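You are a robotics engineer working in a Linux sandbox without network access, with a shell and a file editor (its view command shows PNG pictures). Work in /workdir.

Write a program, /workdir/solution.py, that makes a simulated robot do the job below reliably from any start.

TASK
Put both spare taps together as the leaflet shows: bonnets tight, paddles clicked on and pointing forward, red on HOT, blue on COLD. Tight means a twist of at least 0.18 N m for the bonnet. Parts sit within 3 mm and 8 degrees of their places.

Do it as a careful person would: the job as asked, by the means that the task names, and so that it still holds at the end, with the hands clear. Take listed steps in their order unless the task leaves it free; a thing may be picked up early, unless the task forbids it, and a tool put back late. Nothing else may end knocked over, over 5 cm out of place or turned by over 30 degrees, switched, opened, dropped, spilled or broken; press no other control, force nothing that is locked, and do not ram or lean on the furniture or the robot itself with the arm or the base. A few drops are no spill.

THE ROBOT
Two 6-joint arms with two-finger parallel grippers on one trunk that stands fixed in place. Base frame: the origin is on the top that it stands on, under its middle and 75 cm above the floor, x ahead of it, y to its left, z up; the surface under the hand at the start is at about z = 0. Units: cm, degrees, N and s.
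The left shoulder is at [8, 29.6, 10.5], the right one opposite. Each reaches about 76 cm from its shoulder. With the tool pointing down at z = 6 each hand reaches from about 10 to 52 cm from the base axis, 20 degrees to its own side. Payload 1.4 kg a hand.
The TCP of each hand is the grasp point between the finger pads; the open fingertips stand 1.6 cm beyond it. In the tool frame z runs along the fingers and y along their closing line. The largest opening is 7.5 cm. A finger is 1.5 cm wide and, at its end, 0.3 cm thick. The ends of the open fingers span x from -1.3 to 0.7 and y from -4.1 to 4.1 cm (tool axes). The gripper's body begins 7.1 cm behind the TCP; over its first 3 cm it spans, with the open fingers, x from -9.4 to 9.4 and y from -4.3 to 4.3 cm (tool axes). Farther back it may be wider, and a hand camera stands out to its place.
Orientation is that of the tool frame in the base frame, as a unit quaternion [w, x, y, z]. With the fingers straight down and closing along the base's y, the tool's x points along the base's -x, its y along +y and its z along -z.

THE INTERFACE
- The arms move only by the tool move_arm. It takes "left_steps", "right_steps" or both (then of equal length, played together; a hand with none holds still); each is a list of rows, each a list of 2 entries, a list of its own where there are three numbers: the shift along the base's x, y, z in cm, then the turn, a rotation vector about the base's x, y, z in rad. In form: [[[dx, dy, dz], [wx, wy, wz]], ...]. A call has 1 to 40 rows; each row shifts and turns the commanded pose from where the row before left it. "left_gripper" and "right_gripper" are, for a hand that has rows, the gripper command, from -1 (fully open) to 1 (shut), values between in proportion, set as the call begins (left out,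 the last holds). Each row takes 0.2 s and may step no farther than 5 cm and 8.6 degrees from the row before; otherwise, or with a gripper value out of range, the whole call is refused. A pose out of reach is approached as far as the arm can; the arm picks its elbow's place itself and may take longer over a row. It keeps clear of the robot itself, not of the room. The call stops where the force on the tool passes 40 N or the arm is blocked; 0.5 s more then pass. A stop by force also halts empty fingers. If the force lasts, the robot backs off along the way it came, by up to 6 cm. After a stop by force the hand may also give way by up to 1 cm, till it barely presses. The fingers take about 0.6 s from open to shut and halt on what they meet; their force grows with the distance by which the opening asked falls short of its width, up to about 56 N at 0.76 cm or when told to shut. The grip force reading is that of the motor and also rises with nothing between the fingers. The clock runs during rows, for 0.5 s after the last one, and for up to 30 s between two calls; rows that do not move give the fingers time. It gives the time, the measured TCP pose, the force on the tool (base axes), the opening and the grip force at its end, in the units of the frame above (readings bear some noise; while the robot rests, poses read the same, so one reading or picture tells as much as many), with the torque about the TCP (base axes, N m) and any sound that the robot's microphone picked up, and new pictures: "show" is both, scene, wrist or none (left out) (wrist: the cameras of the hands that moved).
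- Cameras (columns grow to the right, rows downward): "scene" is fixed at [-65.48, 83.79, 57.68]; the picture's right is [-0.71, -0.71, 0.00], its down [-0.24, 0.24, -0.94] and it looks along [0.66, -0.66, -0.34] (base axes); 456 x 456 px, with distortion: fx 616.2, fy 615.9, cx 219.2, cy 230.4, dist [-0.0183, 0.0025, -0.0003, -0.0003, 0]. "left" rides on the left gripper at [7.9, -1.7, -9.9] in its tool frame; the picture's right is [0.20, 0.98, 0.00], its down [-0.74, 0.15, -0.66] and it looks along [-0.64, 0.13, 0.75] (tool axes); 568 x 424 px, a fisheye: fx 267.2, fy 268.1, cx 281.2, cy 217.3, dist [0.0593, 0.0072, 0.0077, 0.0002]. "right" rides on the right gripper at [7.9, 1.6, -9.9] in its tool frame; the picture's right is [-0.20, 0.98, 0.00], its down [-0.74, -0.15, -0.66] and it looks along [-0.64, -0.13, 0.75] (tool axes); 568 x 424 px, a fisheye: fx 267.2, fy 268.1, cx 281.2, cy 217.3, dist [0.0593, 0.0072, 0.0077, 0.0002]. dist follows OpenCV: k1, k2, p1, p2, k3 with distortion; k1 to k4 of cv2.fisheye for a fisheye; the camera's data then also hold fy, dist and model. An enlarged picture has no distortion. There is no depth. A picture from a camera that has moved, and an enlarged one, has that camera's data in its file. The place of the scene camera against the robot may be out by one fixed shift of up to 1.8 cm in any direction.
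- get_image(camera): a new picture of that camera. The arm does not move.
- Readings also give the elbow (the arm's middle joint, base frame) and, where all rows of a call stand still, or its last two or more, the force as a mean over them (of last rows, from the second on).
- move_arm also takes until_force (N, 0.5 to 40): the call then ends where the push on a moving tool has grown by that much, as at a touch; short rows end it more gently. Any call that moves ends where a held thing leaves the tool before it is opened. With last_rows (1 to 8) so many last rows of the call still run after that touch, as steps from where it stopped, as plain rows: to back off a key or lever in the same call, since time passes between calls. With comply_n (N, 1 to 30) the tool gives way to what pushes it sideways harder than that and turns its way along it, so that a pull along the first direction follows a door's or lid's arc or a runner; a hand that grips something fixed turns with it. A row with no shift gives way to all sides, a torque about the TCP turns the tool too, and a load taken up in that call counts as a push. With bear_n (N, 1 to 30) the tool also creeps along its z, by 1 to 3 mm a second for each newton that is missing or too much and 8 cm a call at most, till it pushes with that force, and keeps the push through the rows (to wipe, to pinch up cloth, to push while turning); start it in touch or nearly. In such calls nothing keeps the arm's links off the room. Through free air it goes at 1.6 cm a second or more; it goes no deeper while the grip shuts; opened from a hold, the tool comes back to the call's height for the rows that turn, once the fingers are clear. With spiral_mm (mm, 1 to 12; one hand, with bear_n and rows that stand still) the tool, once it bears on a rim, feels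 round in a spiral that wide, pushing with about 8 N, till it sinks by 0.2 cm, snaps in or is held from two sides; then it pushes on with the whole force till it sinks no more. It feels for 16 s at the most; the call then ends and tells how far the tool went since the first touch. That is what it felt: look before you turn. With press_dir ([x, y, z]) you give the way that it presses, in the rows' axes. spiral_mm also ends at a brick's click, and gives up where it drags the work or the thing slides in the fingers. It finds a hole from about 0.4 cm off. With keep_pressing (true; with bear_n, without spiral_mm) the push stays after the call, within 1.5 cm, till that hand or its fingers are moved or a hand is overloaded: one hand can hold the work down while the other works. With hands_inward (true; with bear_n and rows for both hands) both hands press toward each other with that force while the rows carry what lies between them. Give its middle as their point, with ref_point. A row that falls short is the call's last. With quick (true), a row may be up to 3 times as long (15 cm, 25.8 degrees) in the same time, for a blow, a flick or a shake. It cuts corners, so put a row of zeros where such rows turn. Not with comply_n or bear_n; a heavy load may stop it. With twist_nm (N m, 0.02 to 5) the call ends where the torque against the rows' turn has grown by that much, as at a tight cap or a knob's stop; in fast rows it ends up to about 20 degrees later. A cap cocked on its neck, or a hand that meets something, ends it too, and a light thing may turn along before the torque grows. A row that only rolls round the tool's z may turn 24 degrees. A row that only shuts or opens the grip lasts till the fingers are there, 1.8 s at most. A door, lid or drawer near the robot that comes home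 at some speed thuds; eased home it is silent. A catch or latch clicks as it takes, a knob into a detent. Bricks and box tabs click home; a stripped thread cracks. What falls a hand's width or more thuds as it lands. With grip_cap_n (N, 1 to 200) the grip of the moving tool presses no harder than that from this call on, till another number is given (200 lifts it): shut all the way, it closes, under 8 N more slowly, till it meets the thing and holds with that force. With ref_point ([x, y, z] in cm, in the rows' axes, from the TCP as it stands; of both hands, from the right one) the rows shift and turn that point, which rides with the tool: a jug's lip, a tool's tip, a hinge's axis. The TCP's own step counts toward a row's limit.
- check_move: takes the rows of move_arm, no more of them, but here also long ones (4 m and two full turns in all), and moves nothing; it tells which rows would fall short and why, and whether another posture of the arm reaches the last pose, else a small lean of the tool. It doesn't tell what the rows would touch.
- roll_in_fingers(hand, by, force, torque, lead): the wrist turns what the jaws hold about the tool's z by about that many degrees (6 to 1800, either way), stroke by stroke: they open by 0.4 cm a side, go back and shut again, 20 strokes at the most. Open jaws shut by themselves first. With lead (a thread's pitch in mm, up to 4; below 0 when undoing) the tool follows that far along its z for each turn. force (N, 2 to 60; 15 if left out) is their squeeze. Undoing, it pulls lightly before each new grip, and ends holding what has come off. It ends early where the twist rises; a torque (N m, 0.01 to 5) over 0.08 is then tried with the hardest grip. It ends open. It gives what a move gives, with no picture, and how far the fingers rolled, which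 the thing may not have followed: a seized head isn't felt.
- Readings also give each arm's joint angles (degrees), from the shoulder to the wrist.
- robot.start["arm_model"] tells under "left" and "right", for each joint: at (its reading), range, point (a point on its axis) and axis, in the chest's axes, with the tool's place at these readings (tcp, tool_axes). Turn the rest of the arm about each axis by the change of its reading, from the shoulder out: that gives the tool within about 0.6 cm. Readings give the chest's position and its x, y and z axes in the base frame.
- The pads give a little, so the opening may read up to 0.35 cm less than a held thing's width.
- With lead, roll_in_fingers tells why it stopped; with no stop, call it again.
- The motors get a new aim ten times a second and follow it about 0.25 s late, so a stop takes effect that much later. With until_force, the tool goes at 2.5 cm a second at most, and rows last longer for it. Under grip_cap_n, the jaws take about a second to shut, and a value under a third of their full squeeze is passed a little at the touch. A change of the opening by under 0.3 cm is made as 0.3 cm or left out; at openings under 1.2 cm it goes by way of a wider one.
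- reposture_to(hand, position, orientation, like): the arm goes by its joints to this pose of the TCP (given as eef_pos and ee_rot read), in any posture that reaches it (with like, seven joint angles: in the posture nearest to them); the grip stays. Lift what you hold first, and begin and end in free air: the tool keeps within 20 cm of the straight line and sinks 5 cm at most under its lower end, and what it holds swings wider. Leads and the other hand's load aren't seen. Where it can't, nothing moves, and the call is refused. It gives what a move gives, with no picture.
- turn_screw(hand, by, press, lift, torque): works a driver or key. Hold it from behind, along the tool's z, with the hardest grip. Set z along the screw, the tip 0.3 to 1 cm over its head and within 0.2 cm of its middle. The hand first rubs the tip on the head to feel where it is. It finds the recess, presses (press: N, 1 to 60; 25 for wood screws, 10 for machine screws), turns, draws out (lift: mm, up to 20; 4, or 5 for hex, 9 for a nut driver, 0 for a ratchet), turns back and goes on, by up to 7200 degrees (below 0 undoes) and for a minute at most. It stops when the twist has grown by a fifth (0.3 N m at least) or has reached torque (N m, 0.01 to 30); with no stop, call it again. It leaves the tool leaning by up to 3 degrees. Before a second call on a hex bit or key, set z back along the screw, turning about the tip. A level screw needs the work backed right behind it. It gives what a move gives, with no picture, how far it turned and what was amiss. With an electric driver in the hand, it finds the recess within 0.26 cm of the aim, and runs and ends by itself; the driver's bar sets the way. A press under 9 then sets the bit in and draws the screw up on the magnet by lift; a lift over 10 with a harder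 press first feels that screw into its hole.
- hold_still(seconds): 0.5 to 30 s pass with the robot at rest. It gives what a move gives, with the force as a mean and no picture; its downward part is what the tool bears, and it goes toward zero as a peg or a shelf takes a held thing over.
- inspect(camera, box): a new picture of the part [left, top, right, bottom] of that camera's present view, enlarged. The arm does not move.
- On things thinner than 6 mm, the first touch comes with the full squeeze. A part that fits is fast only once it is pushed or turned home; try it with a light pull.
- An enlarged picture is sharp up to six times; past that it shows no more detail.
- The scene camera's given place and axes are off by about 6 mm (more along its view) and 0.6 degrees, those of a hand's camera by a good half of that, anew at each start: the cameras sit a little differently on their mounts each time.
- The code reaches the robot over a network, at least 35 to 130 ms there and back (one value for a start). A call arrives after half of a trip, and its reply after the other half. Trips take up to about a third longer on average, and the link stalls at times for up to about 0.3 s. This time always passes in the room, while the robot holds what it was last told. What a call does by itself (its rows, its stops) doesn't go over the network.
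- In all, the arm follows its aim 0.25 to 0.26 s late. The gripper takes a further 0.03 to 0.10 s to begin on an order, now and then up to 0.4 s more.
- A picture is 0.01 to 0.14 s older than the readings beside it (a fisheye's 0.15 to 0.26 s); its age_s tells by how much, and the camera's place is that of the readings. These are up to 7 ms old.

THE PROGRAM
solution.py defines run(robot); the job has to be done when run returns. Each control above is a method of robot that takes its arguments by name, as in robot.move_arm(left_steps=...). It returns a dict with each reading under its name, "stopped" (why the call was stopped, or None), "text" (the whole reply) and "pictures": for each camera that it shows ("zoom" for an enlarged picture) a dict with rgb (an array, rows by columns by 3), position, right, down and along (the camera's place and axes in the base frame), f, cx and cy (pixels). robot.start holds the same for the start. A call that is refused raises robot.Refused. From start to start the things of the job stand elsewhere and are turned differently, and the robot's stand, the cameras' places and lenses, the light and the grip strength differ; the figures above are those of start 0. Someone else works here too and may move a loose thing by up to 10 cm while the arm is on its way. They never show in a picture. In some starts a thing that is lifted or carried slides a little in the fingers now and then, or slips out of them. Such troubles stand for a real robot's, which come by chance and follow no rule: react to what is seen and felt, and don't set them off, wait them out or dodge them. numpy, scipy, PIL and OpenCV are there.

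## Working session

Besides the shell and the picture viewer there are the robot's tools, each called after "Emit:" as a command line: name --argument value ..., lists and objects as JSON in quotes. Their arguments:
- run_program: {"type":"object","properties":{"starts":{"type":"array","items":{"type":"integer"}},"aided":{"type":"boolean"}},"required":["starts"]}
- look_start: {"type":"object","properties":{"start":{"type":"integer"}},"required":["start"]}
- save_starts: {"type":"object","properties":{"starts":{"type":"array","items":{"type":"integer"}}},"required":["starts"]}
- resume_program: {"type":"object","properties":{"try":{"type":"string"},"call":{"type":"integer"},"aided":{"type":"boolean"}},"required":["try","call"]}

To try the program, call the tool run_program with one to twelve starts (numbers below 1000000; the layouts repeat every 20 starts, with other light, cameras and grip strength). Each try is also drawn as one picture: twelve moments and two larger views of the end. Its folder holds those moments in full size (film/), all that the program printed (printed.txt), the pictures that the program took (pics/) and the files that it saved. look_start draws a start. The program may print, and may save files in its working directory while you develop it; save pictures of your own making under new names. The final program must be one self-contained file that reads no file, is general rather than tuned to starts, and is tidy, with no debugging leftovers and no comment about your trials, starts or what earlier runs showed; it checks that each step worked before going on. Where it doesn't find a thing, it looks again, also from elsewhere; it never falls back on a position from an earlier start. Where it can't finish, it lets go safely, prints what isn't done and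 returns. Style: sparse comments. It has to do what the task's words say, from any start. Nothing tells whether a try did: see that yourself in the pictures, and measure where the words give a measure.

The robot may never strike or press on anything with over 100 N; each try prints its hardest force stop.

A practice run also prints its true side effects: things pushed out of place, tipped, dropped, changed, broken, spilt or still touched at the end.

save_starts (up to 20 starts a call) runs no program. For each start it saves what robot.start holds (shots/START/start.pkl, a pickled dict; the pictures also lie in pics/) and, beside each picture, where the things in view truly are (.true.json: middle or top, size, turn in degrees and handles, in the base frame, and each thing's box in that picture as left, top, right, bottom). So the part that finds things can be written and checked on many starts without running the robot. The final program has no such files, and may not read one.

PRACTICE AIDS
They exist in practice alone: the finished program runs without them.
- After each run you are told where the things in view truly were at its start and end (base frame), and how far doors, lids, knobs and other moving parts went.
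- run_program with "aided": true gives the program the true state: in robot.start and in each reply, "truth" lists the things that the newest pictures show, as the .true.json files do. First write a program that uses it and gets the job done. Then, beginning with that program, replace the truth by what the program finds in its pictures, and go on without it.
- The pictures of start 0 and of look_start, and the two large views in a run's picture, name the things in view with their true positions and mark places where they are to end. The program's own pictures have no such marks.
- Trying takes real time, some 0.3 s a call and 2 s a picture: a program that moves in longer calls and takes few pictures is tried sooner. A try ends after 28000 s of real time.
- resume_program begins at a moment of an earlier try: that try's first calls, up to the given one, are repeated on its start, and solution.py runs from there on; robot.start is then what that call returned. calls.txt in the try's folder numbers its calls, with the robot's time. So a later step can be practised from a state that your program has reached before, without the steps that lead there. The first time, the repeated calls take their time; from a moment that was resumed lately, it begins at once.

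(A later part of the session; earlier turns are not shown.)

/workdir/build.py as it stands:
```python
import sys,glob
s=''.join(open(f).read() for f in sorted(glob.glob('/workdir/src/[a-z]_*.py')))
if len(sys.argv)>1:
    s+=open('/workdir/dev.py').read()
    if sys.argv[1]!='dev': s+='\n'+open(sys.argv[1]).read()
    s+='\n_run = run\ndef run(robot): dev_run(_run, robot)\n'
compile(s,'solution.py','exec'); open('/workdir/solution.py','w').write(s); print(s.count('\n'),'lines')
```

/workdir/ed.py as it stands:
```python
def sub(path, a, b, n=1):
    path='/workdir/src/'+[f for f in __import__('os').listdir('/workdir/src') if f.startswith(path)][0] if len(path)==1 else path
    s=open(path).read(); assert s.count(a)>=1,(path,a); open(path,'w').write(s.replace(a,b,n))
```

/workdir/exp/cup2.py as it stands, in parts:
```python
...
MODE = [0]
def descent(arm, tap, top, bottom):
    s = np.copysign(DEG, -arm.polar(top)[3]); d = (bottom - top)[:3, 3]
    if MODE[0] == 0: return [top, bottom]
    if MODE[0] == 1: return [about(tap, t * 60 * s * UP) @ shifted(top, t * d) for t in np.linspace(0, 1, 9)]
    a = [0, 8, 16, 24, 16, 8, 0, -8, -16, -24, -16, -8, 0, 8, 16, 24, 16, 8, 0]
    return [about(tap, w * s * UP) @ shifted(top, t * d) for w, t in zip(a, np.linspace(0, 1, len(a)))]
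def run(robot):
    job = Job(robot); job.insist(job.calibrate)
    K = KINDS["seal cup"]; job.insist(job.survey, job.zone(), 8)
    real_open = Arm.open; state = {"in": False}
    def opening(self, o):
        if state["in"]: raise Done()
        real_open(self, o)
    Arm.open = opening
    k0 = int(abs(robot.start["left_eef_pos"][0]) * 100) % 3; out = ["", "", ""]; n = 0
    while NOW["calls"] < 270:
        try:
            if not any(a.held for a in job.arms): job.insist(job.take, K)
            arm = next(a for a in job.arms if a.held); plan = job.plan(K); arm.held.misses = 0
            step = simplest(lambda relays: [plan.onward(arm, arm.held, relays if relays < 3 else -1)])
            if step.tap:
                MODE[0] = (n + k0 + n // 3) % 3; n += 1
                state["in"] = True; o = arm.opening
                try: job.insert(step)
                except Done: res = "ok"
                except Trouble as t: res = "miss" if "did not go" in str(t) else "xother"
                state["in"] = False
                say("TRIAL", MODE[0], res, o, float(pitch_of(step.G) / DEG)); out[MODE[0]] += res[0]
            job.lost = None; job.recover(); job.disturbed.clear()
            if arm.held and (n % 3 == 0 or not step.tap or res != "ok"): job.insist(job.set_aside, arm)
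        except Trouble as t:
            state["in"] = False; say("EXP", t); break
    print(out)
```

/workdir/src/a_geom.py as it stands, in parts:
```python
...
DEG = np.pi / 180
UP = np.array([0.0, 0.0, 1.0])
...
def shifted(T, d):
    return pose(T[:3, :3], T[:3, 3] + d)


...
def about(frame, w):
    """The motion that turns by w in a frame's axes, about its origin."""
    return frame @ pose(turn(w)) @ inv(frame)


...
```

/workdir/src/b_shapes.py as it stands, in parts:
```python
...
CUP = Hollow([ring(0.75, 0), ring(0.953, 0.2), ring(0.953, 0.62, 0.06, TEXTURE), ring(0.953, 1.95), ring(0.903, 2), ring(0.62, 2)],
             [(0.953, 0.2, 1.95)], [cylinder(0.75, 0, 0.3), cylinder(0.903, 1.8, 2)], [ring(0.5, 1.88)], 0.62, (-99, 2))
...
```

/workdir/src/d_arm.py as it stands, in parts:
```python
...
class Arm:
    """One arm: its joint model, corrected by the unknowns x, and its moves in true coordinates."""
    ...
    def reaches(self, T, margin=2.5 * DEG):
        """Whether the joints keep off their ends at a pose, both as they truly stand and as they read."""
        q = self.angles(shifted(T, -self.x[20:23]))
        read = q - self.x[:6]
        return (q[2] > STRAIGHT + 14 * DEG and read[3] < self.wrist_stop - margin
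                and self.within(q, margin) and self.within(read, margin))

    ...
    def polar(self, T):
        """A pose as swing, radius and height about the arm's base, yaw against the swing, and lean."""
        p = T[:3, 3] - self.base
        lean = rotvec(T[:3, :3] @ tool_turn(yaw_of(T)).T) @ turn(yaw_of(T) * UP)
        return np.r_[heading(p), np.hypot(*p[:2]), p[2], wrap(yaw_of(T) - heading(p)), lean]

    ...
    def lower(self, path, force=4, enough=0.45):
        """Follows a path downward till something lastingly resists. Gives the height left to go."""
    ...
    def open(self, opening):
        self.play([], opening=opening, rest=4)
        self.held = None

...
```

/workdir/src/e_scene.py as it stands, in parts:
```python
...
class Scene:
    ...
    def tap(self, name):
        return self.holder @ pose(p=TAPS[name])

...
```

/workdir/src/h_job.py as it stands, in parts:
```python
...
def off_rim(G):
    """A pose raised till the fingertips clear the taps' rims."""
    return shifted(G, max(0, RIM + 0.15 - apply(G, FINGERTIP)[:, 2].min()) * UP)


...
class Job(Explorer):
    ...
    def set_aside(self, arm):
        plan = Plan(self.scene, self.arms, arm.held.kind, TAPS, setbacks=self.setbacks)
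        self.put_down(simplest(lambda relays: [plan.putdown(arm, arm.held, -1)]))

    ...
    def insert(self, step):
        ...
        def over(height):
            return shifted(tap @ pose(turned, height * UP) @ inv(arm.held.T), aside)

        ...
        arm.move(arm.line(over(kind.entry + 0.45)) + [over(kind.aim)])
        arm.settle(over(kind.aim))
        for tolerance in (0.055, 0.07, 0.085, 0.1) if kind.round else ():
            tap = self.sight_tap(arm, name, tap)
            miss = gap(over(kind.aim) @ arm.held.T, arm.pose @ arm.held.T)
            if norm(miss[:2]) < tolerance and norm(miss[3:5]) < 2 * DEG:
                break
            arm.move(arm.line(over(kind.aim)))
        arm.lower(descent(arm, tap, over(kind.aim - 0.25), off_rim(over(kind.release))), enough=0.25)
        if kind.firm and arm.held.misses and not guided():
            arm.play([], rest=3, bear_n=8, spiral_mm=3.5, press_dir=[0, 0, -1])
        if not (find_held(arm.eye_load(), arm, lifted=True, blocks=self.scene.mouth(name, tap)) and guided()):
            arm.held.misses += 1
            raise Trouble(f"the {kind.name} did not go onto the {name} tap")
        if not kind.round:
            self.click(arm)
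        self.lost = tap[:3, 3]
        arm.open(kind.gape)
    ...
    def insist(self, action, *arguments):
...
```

```bash
cd /workdir && python3 - <<'EOF'
from ed import sub
sub('h','''        arm.lower(descent(arm, tap, over(kind.aim - 0.25), off_rim(over(kind.release))), enough=0.25)
''','''        sink(arm, tap, over(kind.aim - 0.25), off_rim(over(kind.release)))
''')
sub('h','''def descent(arm, tap, top, bottom):
    """The way down onto a tap. A cup is twisted on it, so that its rubber does not catch on the rim."""
    if arm.held.kind.shape is not CUP:
        return [top, bottom]
    twist = np.copysign(60 * DEG, -arm.polar(top)[3])
    return [about(tap, t * twist * UP) @ shifted(top, t * (bottom - top)[:3, 3]) for t in np.linspace(0, 1, 9)]
''','''def sink(arm, tap, top, bottom):
    """Lowers the held part onto a tap. A cup is twisted on the way, so that its rubber does not catch on the rim."""
    unwinding = np.copysign(DEG, -arm.polar(top)[3]) * UP
    twists = [w * unwinding for w in (60, -60, 30, -30) if arm.reaches(about(tap, w * unwinding) @ bottom)]
    if arm.held.kind.shape is CUP and twists:
        path = [about(tap, t * twists[0]) @ shifted(top, t * (bottom - top)[:3, 3]) for t in np.linspace(0, 1, 9)]
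        arm.lower(path, 9, enough=0.25)
    else:
        arm.lower([top, bottom], enough=0.25)
''')
s=open('exp/cup2.py').read()
a=s.index('def descent'); b=s.index('def run')
s=s[:a]+'''_lower = Arm.lower
Arm.lower = lambda self, path, force=4, enough=0.45: _lower(self, path, (6.5, 9, 13)[MODE[0]] if force == 9 else force, enough)
'''+s[b:]
s=s.replace("job.insist(job.set_aside, arm)","job.insist(lambda: arm.held and job.set_aside(arm))").replace("< 270","< 290")
open('exp/cup3.py','w').write(s)
EOF
python3 build.py exp/cup3.py
```

```text
2308 lines
```

Emit:
run_program --starts '[417,420,422,421,425,427,428,429,434,438]' --aided true

```text
start 417: the program ran to its end; ended at 410 s after 290 calls; force stops 0; side effects: taps cup hot is still touched; picture: runs/040_start417/film.png
truly, at the start (base frame, cm): seal cup middle [21.0, -0.8, 1.5], turned 170.0 degrees; valve stem middle [17.7, 21.5, 2.2], turned -122.0 degrees; spring middle [32.3, 17.8, 1.2], turned -116.0 degrees; seal cup middle [16.7, 3.5, 1.5], turned -22.0 degrees; valve stem middle [21.0, -17.5, 2.7], turned -18.0 degrees; spring middle [23.5, -22.3, 1.2], turned 83.0 degrees; bonnet middle [30.0, 7.0, 1.8], turned -90.0 degrees; red paddle middle [26.8, -31.0, 1.3], turned -58.0 degrees; bonnet middle [30.1, -21.9, 1.8], turned -111.0 degrees; blue paddle middle [25.5, 18.6, 1.3], turned 12.0 degrees; red hot water paddle middle [45.4, 35.1, 20.0], turned to -0.0 degrees (shut 0.0, open 20.0); leaflet middle [56.0, -40.0, 13.3], turned -92.0 degrees; blue cold water paddle middle [45.0, 24.8, 20.0], turned to -0.0 degrees (shut 0.0, open 20.0); drip tray grille middle [48.2, 30.2, 2.8], turned -92.0 degrees; drip tray middle [48.2, 30.2, 1.9], turned -92.0 degrees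; tap holder middle [28.5, -8.0, 3.8], turned -90.0 degrees
truly, at the end (base frame, cm): seal cup middle [28.5, -12.8, 11.5], turned 97.0 degrees; valve stem middle [17.7, 21.5, 2.2], turned -122.0 degrees; spring middle [32.3, 17.8, 1.2], turned -116.0 degrees; seal cup middle [25.2, -8.8, 2.5], turned 7.0 degrees; valve stem middle [21.0, -17.5, 2.7], turned -18.0 degrees; spring middle [23.5, -22.3, 1.2], turned 83.0 degrees; bonnet middle [30.0, 7.0, 1.8], turned -90.0 degrees; red paddle middle [26.8, -31.0, 1.3], turned -58.0 degrees; bonnet middle [30.1, -21.9, 1.8], turned -111.0 degrees; blue paddle middle [25.5, 18.6, 1.3], turned 12.0 degrees; tap holder middle [28.5, -8.0, 3.8], turned -90.0 degrees; tap kit board middle [28.5, -8.0, 0.7], turned -90.0 degrees; red hot water paddle middle [45.4, 35.1, 20.0], turned to -0.0 degrees (shut 0.0, open 20.0); blue cold water paddle middle [45.0, 24.8, 20.0], turned to -0.0 degrees (shut 0.0, open 20.0); drip tray grille middle [48.2, 30.2, 2.8], turned -92.0 degrees; drip tray middle [48.2, 30.2, 1.9], turned -92.0 degrees
truly, parts that move: red hot water paddle turns from 0 (shut) to 20 (open) degrees: -0 at the start, -0 to -0 on the way, -0 at the end; blue cold water paddle turns from 0 (shut) to 20 (open) degrees: -0 at the start, -0 to -0 on the way, -0 at the end
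291s stopped in row 8 (right hand): the held thing left the tool; trying again
410s ['oooo', 'ooooo', 'ooooo']
410s real 888 cpu 65 calls 290

start 420: the program ran to its end; ended at 385 s after 293 calls; force stops 0; side effects: none; picture: runs/040_start420/film.png
truly, at the start (base frame, cm): seal cup middle [18.1, -0.6, 1.5], turned 68.0 degrees; valve stem middle [17.2, 34.0, 2.2], turned -167.0 degrees; spring middle [26.6, 31.7, 0.6], turned -180.0 degrees; seal cup middle [24.5, -17.3, 1.5], turned 142.0 degrees; valve stem middle [16.6, -15.8, 2.7], turned -138.0 degrees; spring middle [17.8, 3.2, 1.2], turned 103.0 degrees; bonnet middle [33.1, 17.1, 1.8], turned 162.0 degrees; red paddle middle [30.0, -22.1, 1.3], turned -12.0 degrees; bonnet middle [30.0, -13.0, 1.8], turned -90.0 degrees; blue paddle middle [32.2, 28.6, 1.3], turned 77.0 degrees; leaflet middle [53.0, -31.2, 13.3], turned -90.0 degrees; blue cold water paddle middle [45.0, 34.8, 20.0], turned to -0.0 degrees (shut 0.0, open 20.0); tap holder middle [28.5, 2.0, 3.8], turned -90.0 degrees; tap kit board middle [28.5, 2.0, 0.7], turned -90.0 degrees; drip tray grille middle [48.2, 40.2, 2.8], turned -92.0 degrees; red hot water paddle middle [45.4, 45.1, 20.0], turned to -0.0 degrees (shut 0.0, open 20.0)
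truly, at the end (base frame, cm): seal cup middle [26.7, 17.9, 1.5], turned 119.0 degrees; valve stem middle [17.2, 34.0, 2.2], turned -167.0 degrees; spring middle [26.6, 31.7, 0.6], turned 180.0 degrees; seal cup middle [24.5, -17.3, 1.5], turned 142.0 degrees; valve stem middle [16.6, -15.8, 2.7], turned -138.0 degrees; spring middle [17.8, 3.2, 1.2], turned 103.0 degrees; bonnet middle [33.1, 17.1, 1.8], turned 162.0 degrees; red paddle middle [30.0, -22.1, 1.3], turned -12.0 degrees; bonnet middle [30.0, -13.0, 1.8], turned -90.0 degrees; blue paddle middle [32.2, 28.6, 1.3], turned 77.0 degrees; tap holder middle [28.5, 2.0, 3.8], turned -90.0 degrees; tap kit board middle [28.5, 2.0, 0.7], turned -90.0 degrees; dispenser plug middle [37.0, -62.5, 18.0], turned 180.0 degrees; blue cold water paddle middle [45.0, 34.8, 20.0], turned to -0.0 degrees (shut 0.0, open 20.0); leaflet middle [53.0, -31.2, 13.3], turned -90.0 degrees; drip tray grille middle [48.2, 40.2, 2.8], turned -92.0 degrees
truly, parts that move: blue cold water paddle turns from 0 (shut) to 20 (open) degrees: -0 at the start, -0 to -0 on the way, -0 at the end; red hot water paddle turns from 0 (shut) to 20 (open) degrees: -0 at the start, -0 to -0 on the way, -0 at the end
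385s ['oooom', 'oooo', 'oooo']
385s real 819 cpu 65 calls 293

start 422: the program ran to its end; ended at 379 s after 297 calls; force stops 0; side effects: taps cup cold is still touched; picture: runs/040_start422/film.png
truly, at the start (base frame, cm): seal cup middle [19.8, 2.9, 1.5], turned -84.0 degrees; valve stem middle [16.9, 24.3, 2.2], turned 155.0 degrees; spring middle [19.1, 18.8, 1.2], turned -95.0 degrees; seal cup middle [33.1, -33.8, 1.5], turned 33.0 degrees; valve stem middle [26.6, -33.7, 2.7], turned 8.0 degrees; spring middle [21.3, -16.6, 1.2], turned -46.0 degrees; bonnet middle [29.4, 9.5, 1.8], turned -63.0 degrees; red paddle middle [19.3, -9.5, 1.3], turned -146.0 degrees; bonnet middle [30.9, -26.4, 1.8], turned 119.0 degrees; blue paddle middle [33.7, 21.0, 1.1], turned 179.0 degrees; leaflet middle [57.7, -34.6, 13.3], turned -89.0 degrees; blue cold water paddle middle [45.0, 24.8, 20.0], turned to -0.0 degrees (shut 0.0, open 20.0); drip tray grille middle [48.2, 30.2, 2.8], turned -92.0 degrees; drip tray middle [48.2, 30.2, 1.9], turned -92.0 degrees; tap holder middle [28.5, -8.0, 3.8], turned -90.0 degrees; tap kit board middle [28.5, -8.0, 0.7], turned -90.0 degrees
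truly, at the end (base frame, cm): seal cup middle [19.8, 2.9, 1.5], turned -84.0 degrees; valve stem middle [16.9, 24.3, 2.2], turned 155.0 degrees; spring middle [19.1, 18.8, 1.2], turned -95.0 degrees; seal cup middle [28.3, -12.8, 11.7], turned 161.0 degrees; valve stem middle [26.6, -33.7, 2.7], turned 8.0 degrees; spring middle [21.3, -16.6, 1.2], turned -46.0 degrees; bonnet middle [29.4, 9.5, 1.8], turned -63.0 degrees; red paddle middle [19.3, -9.5, 1.3], turned -146.0 degrees; bonnet middle [30.9, -26.4, 1.8], turned 119.0 degrees; blue paddle middle [33.7, 21.0, 1.1], turned 179.0 degrees; tap holder middle [28.5, -8.0, 3.8], turned -90.0 degrees; tap kit board middle [28.5, -8.0, 0.7], turned -90.0 degrees; red hot water paddle middle [45.4, 35.1, 20.0], turned to -0.0 degrees (shut 0.0, open 20.0); blue cold water paddle middle [45.0, 24.8, 20.0], turned to -0.0 degrees (shut 0.0, open 20.0); drip tray grille middle [48.2, 30.2, 2.8], turned -92.0 degrees; drip tray middle [48.2, 30.2, 1.9], turned -92.0 degrees
truly, parts that move: blue cold water paddle turns from 0 (shut) to 20 (open) degrees: -0 at the start, -0 to -0 on the way, -0 at the end; red hot water paddle turns from 0 (shut) to 20 (open) degrees: -0 at the start, -0 to -0 on the way, -0 at the end
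379s ['oooo', 'ooooo', 'oooo']
379s real 887 cpu 76 calls 297

start 421: the program ran to its end; ended at 404 s after 300 calls; force stops 0; side effects: taps cup hot is still touched; picture: runs/040_start421/film.png
truly, at the start (base frame, cm): seal cup middle [17.9, 10.1, 1.5], turned 33.0 degrees; valve stem middle [15.5, 22.0, 2.2], turned -56.0 degrees; spring middle [25.2, 22.7, 1.2], turned -24.0 degrees; seal cup middle [17.1, -15.4, 1.5], turned 72.0 degrees; valve stem middle [20.3, -9.2, 2.7], turned 86.0 degrees; spring middle [18.7, 5.1, 1.2], turned 0.0 degrees; bonnet middle [30.0, 17.0, 1.8], turned -90.0 degrees; red paddle middle [26.2, -24.1, 1.3], turned 62.0 degrees; bonnet middle [32.9, -14.3, 1.8], turned 103.0 degrees; blue paddle middle [29.6, 31.8, 1.1], turned -109.0 degrees; blue cold water paddle middle [45.0, 34.8, 20.0], turned to -0.0 degrees (shut 0.0, open 20.0); leaflet middle [59.9, -22.1, 13.3], turned -95.0 degrees; tap holder middle [28.5, 2.0, 3.8], turned -90.0 degrees; tap kit board middle [28.5, 2.0, 0.7], turned -90.0 degrees; drip tray grille middle [48.2, 40.2, 2.8], turned -92.0 degrees; red hot water paddle middle [45.4, 45.1, 20.0], turned to -0.0 degrees (shut 0.0, open 20.0)
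truly, at the end (base frame, cm): seal cup middle [28.4, 6.8, 11.7], turned -16.0 degrees; valve stem middle [15.5, 22.0, 2.2], turned -56.0 degrees; spring middle [25.2, 22.7, 1.2], turned -24.0 degrees; seal cup middle [17.1, -15.4, 1.5], turned 72.0 degrees; valve stem middle [20.3, -9.2, 2.7], turned 86.0 degrees; spring middle [18.7, 5.1, 1.2], turned 0.0 degrees; bonnet middle [30.0, 17.0, 1.8], turned -90.0 degrees; red paddle middle [26.2, -24.1, 1.3], turned 62.0 degrees; bonnet middle [32.9, -14.3, 1.8], turned 103.0 degrees; blue paddle middle [29.6, 31.8, 1.1], turned -109.0 degrees; tap holder middle [28.5, 2.0, 3.8], turned -90.0 degrees; tap kit board middle [28.5, 2.0, 0.7], turned -90.0 degrees; dispenser plug middle [37.0, -62.5, 18.0], turned 180.0 degrees; grey and yellow cloth middle [57.3, 12.3, 1.1], its own corners [[49.1, 19.0, 0.3], [44.2, 19.5, 0.3], [55.0, 22.8, 0.3], [48.2, 15.5, 0.8]], 32% lying open; leaflet middle [59.9, -22.1, 13.3], turned -95.0 degrees; drip tray grille middle [48.2, 40.2, 2.8], turned -92.0 degrees
truly, parts that move: blue cold water paddle turns from 0 (shut) to 20 (open) degrees: -0 at the start, -0 to -0 on the way, -0 at the end; red hot water paddle turns from 0 (shut) to 20 (open) degrees: -0 at the start, -0 to -0 on the way, -0 at the end
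404s ['oooo', 'oooo', 'ooooo']
404s real 858 cpu 63 calls 300

start 425: the program ran to its end; ended at 375 s after 294 calls; force stops 0; side effects: none; picture: runs/040_start425/film.png
truly, at the start (base frame, cm): seal cup middle [24.9, 17.4, 1.5], turned -169.0 degrees; valve stem middle [22.7, 27.2, 2.7], turned 103.0 degrees; spring middle [35.0, 26.4, 1.2], turned 145.0 degrees; seal cup middle [20.7, 16.8, 1.5], turned 23.0 degrees; valve stem middle [27.5, -17.2, 2.7], turned 46.0 degrees; spring middle [16.5, -18.6, 1.2], turned 38.0 degrees; bonnet middle [29.7, 20.4, 1.8], turned -132.0 degrees; red paddle middle [18.9, -12.7, 1.3], turned 26.0 degrees; bonnet middle [30.0, -13.0, 1.8], turned -90.0 degrees; blue paddle middle [20.2, 38.3, 0.8], turned 153.0 degrees; leaflet middle [55.6, -21.7, 13.3], turned -97.0 degrees; tap holder middle [28.5, 2.0, 3.8], turned -90.0 degrees; tap kit board middle [28.5, 2.0, 0.7], turned -90.0 degrees; red hot water paddle middle [45.4, 45.1, 20.0], turned to -0.0 degrees (shut 0.0, open 20.0); drip tray grille middle [48.2, 40.2, 2.8], turned -92.0 degrees; drip tray middle [48.2, 40.2, 1.9], turned -92.0 degrees
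truly, at the end (base frame, cm): seal cup middle [18.4, 10.0, 1.5], turned 150.0 degrees; valve stem middle [22.7, 27.2, 2.7], turned 103.0 degrees; spring middle [35.0, 26.4, 1.2], turned 145.0 degrees; seal cup middle [20.7, 16.8, 1.5], turned 23.0 degrees; valve stem middle [27.5, -17.2, 2.7], turned 46.0 degrees; spring middle [16.5, -18.6, 1.2], turned 38.0 degrees; bonnet middle [29.7, 20.4, 1.8], turned -132.0 degrees; red paddle middle [18.9, -12.7, 1.3], turned 26.0 degrees; bonnet middle [30.0, -13.0, 1.8], turned -90.0 degrees; tap holder middle [28.5, 2.0, 3.8], turned -90.0 degrees; tap kit board middle [28.5, 2.0, 0.7], turned -90.0 degrees; dispenser plug middle [37.0, -62.5, 18.0], turned 180.0 degrees; leaflet middle [55.6, -21.7, 13.3], turned -97.0 degrees; grey and yellow cloth middle [57.3, 12.3, 1.1], its own corners [[49.1, 19.0, 0.3], [44.2, 19.5, 0.3], [55.0, 22.8, 0.3], [48.2, 15.5, 0.8]], 32% lying open; drip tray grille middle [48.2, 40.2, 2.8], turned -92.0 degrees; drip tray middle [48.2, 40.2, 1.9], turned -92.0 degrees
truly, parts that move: red hot water paddle turns from 0 (shut) to 20 (open) degrees: -0 at the start, -0 to -0 on the way, -0 at the end; blue cold water paddle turns from 0 (shut) to 20 (open) degrees: -0 at the start, -0 to -0 on the way, -0 at the end
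374s ['oooo', 'oooo', 'oooo']
374s real 803 cpu 57 calls 294

start 427: the program ran to its end; ended at 413 s after 310 calls; force stops 0; side effects: taps cup hot is still touched; picture: runs/040_start427/film.png
truly, at the start (base frame, cm): seal cup middle [16.6, 7.6, 1.5], turned -140.0 degrees; valve stem middle [33.3, 35.6, 2.2], turned 48.0 degrees; spring middle [16.9, 36.9, 0.7], turned 124.0 degrees; seal cup middle [22.9, -13.9, 1.5], turned -124.0 degrees; valve stem middle [19.4, -23.2, 2.7], turned -22.0 degrees; spring middle [16.6, 2.5, 1.2], turned -59.0 degrees; bonnet middle [28.7, 16.9, 1.8], turned -113.0 degrees; red paddle middle [30.9, -18.6, 1.3], turned 107.0 degrees; bonnet middle [30.0, -13.0, 1.8], turned -90.0 degrees; blue paddle middle [27.1, 25.0, 1.3], turned 176.0 degrees; blue cold water paddle middle [45.0, 34.8, 20.0], turned to -0.0 degrees (shut 0.0, open 20.0); leaflet middle [57.3, -18.9, 13.3], turned -91.0 degrees; tap holder middle [28.5, 2.0, 3.8], turned -90.0 degrees; tap kit board middle [28.5, 2.0, 0.7], turned -90.0 degrees; drip tray grille middle [48.2, 40.2, 2.8], turned -92.0 degrees; red hot water paddle middle [45.4, 45.1, 20.0], turned to -0.0 degrees (shut 0.0, open 20.0)
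truly, at the end (base frame, cm): seal cup middle [28.2, 7.2, 11.6], turned -80.0 degrees; valve stem middle [33.3, 35.6, 2.2], turned 48.0 degrees; seal cup middle [22.9, -13.9, 1.5], turned -124.0 degrees; valve stem middle [19.4, -23.2, 2.7], turned -22.0 degrees; spring middle [16.6, 2.5, 1.2], turned -59.0 degrees; bonnet middle [28.7, 16.9, 1.8], turned -113.0 degrees; red paddle middle [30.9, -18.6, 1.3], turned 107.0 degrees; bonnet middle [30.0, -13.0, 1.8], turned -90.0 degrees; blue paddle middle [27.1, 25.0, 1.3], turned 176.0 degrees; tap holder middle [28.5, 2.0, 3.8], turned -90.0 degrees; tap kit board middle [28.5, 2.0, 0.7], turned -90.0 degrees; dispenser plug middle [37.0, -62.5, 18.0], turned 180.0 degrees; grey and yellow cloth middle [57.3, 12.3, 1.1], its own corners [[49.1, 19.0, 0.3], [44.2, 19.5, 0.3], [55.0, 22.8, 0.3], [48.2, 15.5, 0.8]], 32% lying open; blue cold water paddle middle [45.0, 34.8, 20.0], turned to -0.0 degrees (shut 0.0, open 20.0); leaflet middle [57.3, -18.9, 13.3], turned -91.0 degrees; drip tray grille middle [48.2, 40.2, 2.8], turned -92.0 degrees
truly, parts that move: blue cold water paddle turns from 0 (shut) to 20 (open) degrees: -0 at the start, -0 to -0 on the way, -0 at the end; red hot water paddle turns from 0 (shut) to 20 (open) degrees: -0 at the start, -0 to -0 on the way, -0 at the end
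413s ['oooo', 'oooo', 'ooooo']
413s real 923 cpu 74 calls 310

start 428: the program ran to its end; ended at 402 s after 298 calls; force stops 0; side effects: taps cup cold is still touched; picture: runs/040_start428/film.png
truly, at the start (base frame, cm): seal cup middle [27.7, -21.7, 1.5], turned -60.0 degrees; valve stem middle [22.1, 16.3, 2.7], turned 92.0 degrees; spring middle [24.0, 20.5, 1.2], turned 38.0 degrees; seal cup middle [22.8, -25.1, 1.5], turned -54.0 degrees; valve stem middle [25.5, -29.7, 2.7], turned 167.0 degrees; bonnet middle [32.5, 9.6, 1.8], turned -35.0 degrees; red paddle middle [19.2, -14.6, 1.3], turned -169.0 degrees; bonnet middle [31.9, -24.7, 1.8], turned -178.0 degrees; blue paddle middle [30.3, 20.3, 1.0], turned -22.0 degrees; leaflet middle [55.5, -35.2, 13.3], turned -88.0 degrees; red hot water paddle middle [45.4, 35.1, 20.0], turned to -0.0 degrees (shut 0.0, open 20.0); blue cold water paddle middle [45.0, 24.8, 20.0], turned to -0.0 degrees (shut 0.0, open 20.0); drip tray grille middle [48.2, 30.2, 2.8], turned -92.0 degrees; drip tray middle [48.2, 30.2, 1.9], turned -92.0 degrees; tap holder middle [28.5, -8.0, 3.8], turned -90.0 degrees; tap kit board middle [28.5, -8.0, 0.7], turned -90.0 degrees
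truly, at the end (base frame, cm): seal cup middle [29.0, -27.4, 1.5], turned -62.0 degrees; valve stem middle [22.1, 16.3, 2.7], turned 92.0 degrees; spring middle [24.0, 20.5, 1.2], turned 38.0 degrees; seal cup middle [28.4, -12.8, 11.8], turned -10.0 degrees; valve stem middle [25.5, -29.7, 2.7], turned 167.0 degrees; spring middle [19.5, -30.4, 1.2], turned 94.0 degrees; bonnet middle [32.5, 9.6, 1.8], turned -35.0 degrees; red paddle middle [19.2, -14.6, 1.3], turned -169.0 degrees; bonnet middle [31.9, -24.7, 1.8], turned -178.0 degrees; blue paddle middle [30.3, 20.3, 1.0], turned -22.0 degrees; tap holder middle [28.5, -8.0, 3.8], turned -90.0 degrees; tap kit board middle [28.5, -8.0, 0.7], turned -90.0 degrees; red hot water paddle middle [45.4, 35.1, 20.0], turned to -0.0 degrees (shut 0.0, open 20.0); blue cold water paddle middle [45.0, 24.8, 20.0], turned to -0.0 degrees (shut 0.0, open 20.0); drip tray grille middle [48.2, 30.2, 2.8], turned -92.0 degrees; drip tray middle [48.2, 30.2, 1.9], turned -92.0 degrees
truly, parts that move: red hot water paddle turns from 0 (shut) to 20 (open) degrees: -0 at the start, -0 to -0 on the way, -0 at the end; blue cold water paddle turns from 0 (shut) to 20 (open) degrees: -0 at the start, -0 to -0 on the way, -0 at the end
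72s the seal cup is not where it was; trying again
402s ['oooo', 'oooo', 'ooooo']
402s real 924 cpu 67 calls 298

start 429: the program ran to its end; ended at 398 s after 311 calls; force stops 0; side effects: none; picture: runs/040_start429/film.png
truly, at the start (base frame, cm): seal cup middle [25.7, -23.5, 1.5], turned -82.0 degrees; valve stem middle [34.2, 20.1, 2.7], turned -77.0 degrees; spring middle [24.0, 14.5, 1.2], turned 123.0 degrees; seal cup middle [21.1, -14.0, 1.5], turned -89.0 degrees; valve stem middle [22.0, -24.8, 2.7], turned -105.0 degrees; bonnet middle [33.5, 9.7, 1.8], turned 32.0 degrees; red paddle middle [31.6, -31.9, 1.3], turned 70.0 degrees; bonnet middle [30.0, -23.0, 1.8], turned -90.0 degrees; blue paddle middle [15.0, 15.7, 1.0], turned -179.0 degrees; red hot water paddle middle [45.4, 35.1, 20.0], turned to -0.0 degrees (shut 0.0, open 20.0); leaflet middle [59.5, -30.1, 13.3], turned -92.0 degrees; blue cold water paddle middle [45.0, 24.8, 20.0], turned to -0.0 degrees (shut 0.0, open 20.0); drip tray grille middle [48.2, 30.2, 2.8], turned -92.0 degrees; drip tray middle [48.2, 30.2, 1.9], turned -92.0 degrees; tap holder middle [28.5, -8.0, 3.8], turned -90.0 degrees; tap kit board middle [28.5, -8.0, 0.7], turned -90.0 degrees
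truly, at the end (base frame, cm): seal cup middle [18.5, 0.0, 1.5], turned -72.0 degrees; valve stem middle [34.2, 20.1, 2.7], turned -77.0 degrees; spring middle [24.0, 14.5, 1.2], turned 123.0 degrees; seal cup middle [21.1, -14.0, 1.5], turned -88.0 degrees; valve stem middle [22.0, -24.8, 2.7], turned -105.0 degrees; spring middle [17.9, -29.0, 1.2], turned 127.0 degrees; bonnet middle [33.5, 9.7, 1.8], turned 32.0 degrees; red paddle middle [31.6, -31.9, 1.3], turned 70.0 degrees; bonnet middle [30.0, -23.0, 1.8], turned -90.0 degrees; blue paddle middle [15.0, 15.7, 1.0], turned -179.0 degrees; tap holder middle [28.5, -8.0, 3.8], turned -90.0 degrees; tap kit board middle [28.5, -8.0, 0.7], turned -90.0 degrees; red hot water paddle middle [45.4, 35.1, 20.0], turned to -0.0 degrees (shut 0.0, open 20.0); blue cold water paddle middle [45.0, 24.8, 20.0], turned to -0.0 degrees (shut 0.0, open 20.0); drip tray grille middle [48.2, 30.2, 2.8], turned -92.0 degrees; drip tray middle [48.2, 30.2, 1.9], turned -92.0 degrees
truly, parts that move: red hot water paddle turns from 0 (shut) to 20 (open) degrees: -0 at the start, -0 to -0 on the way, -0 at the end; blue cold water paddle turns from 0 (shut) to 20 (open) degrees: -0 at the start, -0 to -0 on the way, -0 at the end
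398s ['ooooo', 'ooooo', 'ooooo']
398s real 906 cpu 68 calls 311

start 434: the program ran to its end; ended at 393 s after 314 calls; force stops 0; side effects: taps cup hot is still touched; picture: runs/040_start434/film.png
truly, at the start (base frame, cm): seal cup middle [19.7, -17.2, 1.5], turned -107.0 degrees; valve stem middle [25.8, 14.9, 2.2], turned -102.0 degrees; spring middle [27.1, 2.8, 1.2], turned -124.0 degrees; seal cup middle [20.8, -27.3, 1.5], turned 13.0 degrees; valve stem middle [24.5, -42.0, 2.7], turned 57.0 degrees; spring middle [17.1, -46.5, 1.2], turned -69.0 degrees; bonnet middle [30.0, -8.0, 1.8], turned -90.0 degrees; red paddle middle [31.5, -46.5, 1.3], turned -90.0 degrees; bonnet middle [34.2, -40.6, 1.8], turned 81.0 degrees; blue paddle middle [17.5, 9.4, 0.8], turned 93.0 degrees; tap holder middle [28.5, -23.0, 3.8], turned -90.0 degrees; tap kit board middle [28.5, -23.0, 0.7], turned -90.0 degrees; red hot water paddle middle [45.4, 20.1, 20.0], turned to -0.0 degrees (shut 0.0, open 20.0); drip tray grille middle [48.2, 15.2, 2.8], turned -92.0 degrees; blue cold water paddle middle [45.0, 9.8, 20.0], turned to -0.0 degrees (shut 0.0, open 20.0); drip tray middle [48.2, 15.2, 1.9], turned -92.0 degrees
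truly, at the end (base frame, cm): seal cup middle [28.4, -28.0, 11.6], turned -84.0 degrees; valve stem middle [25.8, 14.9, 2.2], turned -102.0 degrees; spring middle [27.1, 2.8, 1.2], turned -124.0 degrees; seal cup middle [20.8, -27.3, 1.5], turned 13.0 degrees; valve stem middle [24.5, -42.0, 2.7], turned 57.0 degrees; spring middle [17.1, -46.5, 1.2], turned -69.0 degrees; bonnet middle [30.0, -8.0, 1.8], turned -90.0 degrees; red paddle middle [31.4, -46.5, 1.3], turned -90.0 degrees; bonnet middle [34.2, -40.6, 1.8], turned 81.0 degrees; blue paddle middle [17.5, 9.4, 0.8], turned 93.0 degrees; tap holder middle [28.5, -23.0, 3.8], turned -90.0 degrees; tap kit board middle [28.5, -23.0, 0.7], turned -90.0 degrees; red hot water paddle middle [45.4, 20.1, 20.0], turned to -0.0 degrees (shut 0.0, open 20.0); drip tray grille middle [48.2, 15.2, 2.8], turned -92.0 degrees; blue cold water paddle middle [45.0, 9.8, 20.0], turned to -0.0 degrees (shut 0.0, open 20.0); drip tray middle [48.2, 15.2, 1.9], turned -92.0 degrees
truly, parts that move: red hot water paddle turns from 0 (shut) to 20 (open) degrees: -0 at the start, -0 to -0 on the way, -0 at the end; blue cold water paddle turns from 0 (shut) to 20 (open) degrees: -0 at the start, -0 to -0 on the way, -0 at the end
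393s ['oooo', 'ooooo', 'oooo']
393s real 895 cpu 67 calls 314

start 438: the program ran to its end; ended at 375 s after 293 calls; force stops 0; side effects: none; picture: runs/040_start438/film.png
truly, at the start (base frame, cm): seal cup middle [17.0, 21.7, 1.5], turned -35.0 degrees; valve stem middle [25.1, 32.6, 2.7], turned -149.0 degrees; spring middle [16.0, 44.9, 0.7], turned -72.0 degrees; seal cup middle [20.1, 18.0, 1.5], turned -170.0 degrees; spring middle [21.0, 5.5, 1.2], turned -122.0 degrees; bonnet middle [28.8, 26.0, 1.8], turned -73.0 degrees; red paddle middle [31.5, -11.5, 1.3], turned -90.0 degrees; bonnet middle [29.1, -5.5, 1.8], turned 18.0 degrees; blue paddle middle [32.6, 42.5, 1.1], turned 159.0 degrees; tap holder middle [28.5, 12.0, 3.8], turned -90.0 degrees; tap kit board middle [28.5, 12.0, 0.7], turned -90.0 degrees; grey and yellow cloth middle [57.3, 22.3, 1.1], its own corners [[49.1, 29.0, 0.3], [44.2, 29.5, 0.3], [55.0, 32.8, 0.3], [48.2, 25.5, 0.8]], 32% lying open; dispenser plug middle [37.0, -52.5, 18.0], turned 180.0 degrees; blue cold water paddle middle [45.0, 44.8, 20.0], turned to -0.0 degrees (shut 0.0, open 20.0); leaflet middle [60.6, -7.9, 13.3], turned -89.0 degrees; drip tray grille middle [48.2, 50.2, 2.8], turned -92.0 degrees
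truly, at the end (base frame, cm): seal cup middle [17.0, 21.7, 1.5], turned -35.0 degrees; valve stem middle [25.1, 32.6, 2.7], turned -149.0 degrees; spring middle [16.0, 44.9, 0.7], turned -72.0 degrees; seal cup middle [18.6, -1.3, 1.5], turned -177.0 degrees; valve stem middle [20.5, -11.8, 2.7], turned -10.0 degrees; spring middle [21.0, 5.5, 1.2], turned -122.0 degrees; bonnet middle [28.8, 26.0, 1.8], turned -73.0 degrees; red paddle middle [31.4, -11.5, 1.3], turned -90.0 degrees; bonnet middle [29.1, -5.5, 1.8], turned 18.0 degrees; blue paddle middle [32.6, 42.5, 1.1], turned 159.0 degrees; tap holder middle [28.5, 12.0, 3.8], turned -90.0 degrees; tap kit board middle [28.5, 12.0, 0.7], turned -90.0 degrees; dispenser plug middle [37.0, -52.5, 18.0], turned 180.0 degrees; leaflet middle [60.6, -7.9, 13.3], turned -89.0 degrees
truly, parts that move: blue cold water paddle turns from 0 (shut) to 20 (open) degrees: -0 at the start, -0 to -0 on the way, -0 at the end; red hot water paddle turns from 0 (shut) to 20 (open) degrees: -0 at the start, -0 to -0 on the way, -0 at the end
375s ['oooo', 'oooo', 'oooo']
375s real 847 cpu 70 calls 293
```

```bash
cd /workdir && python3 build.py && wc -l solution.py && diff <(cat old/solution_037.py) solution.py; ls runs | tail -5
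```

```text
2135 lines
2135 solution.py
1783a1784,1794
> def sink(arm, tap, top, bottom):
>     """Lowers the held part onto a tap. A cup is twisted on the way, so that its rubber does not catch on the rim."""
>     unwinding = np.copysign(DEG, -arm.polar(top)[3]) * UP
>     twists = [w * unwinding for w in (60, -60, 30, -30) if arm.reaches(about(tap, w * unwinding) @ bottom)]
>     if arm.held.kind.shape is CUP and twists:
>         path = [about(tap, t * twists[0]) @ shifted(top, t * (bottom - top)[:3, 3]) for t in np.linspace(0, 1, 9)]
>         arm.lower(path, 9, enough=0.25)
>     else:
>         arm.lower([top, bottom], enough=0.25)
> 
> 
1908c1919
<         arm.lower([over(kind.aim - 0.25), off_rim(over(kind.release))], enough=0.25)
---
>         sink(arm, tap, over(kind.aim - 0.25), off_rim(over(kind.release)))
040_start427
040_start428
040_start429
040_start434
040_start438
```

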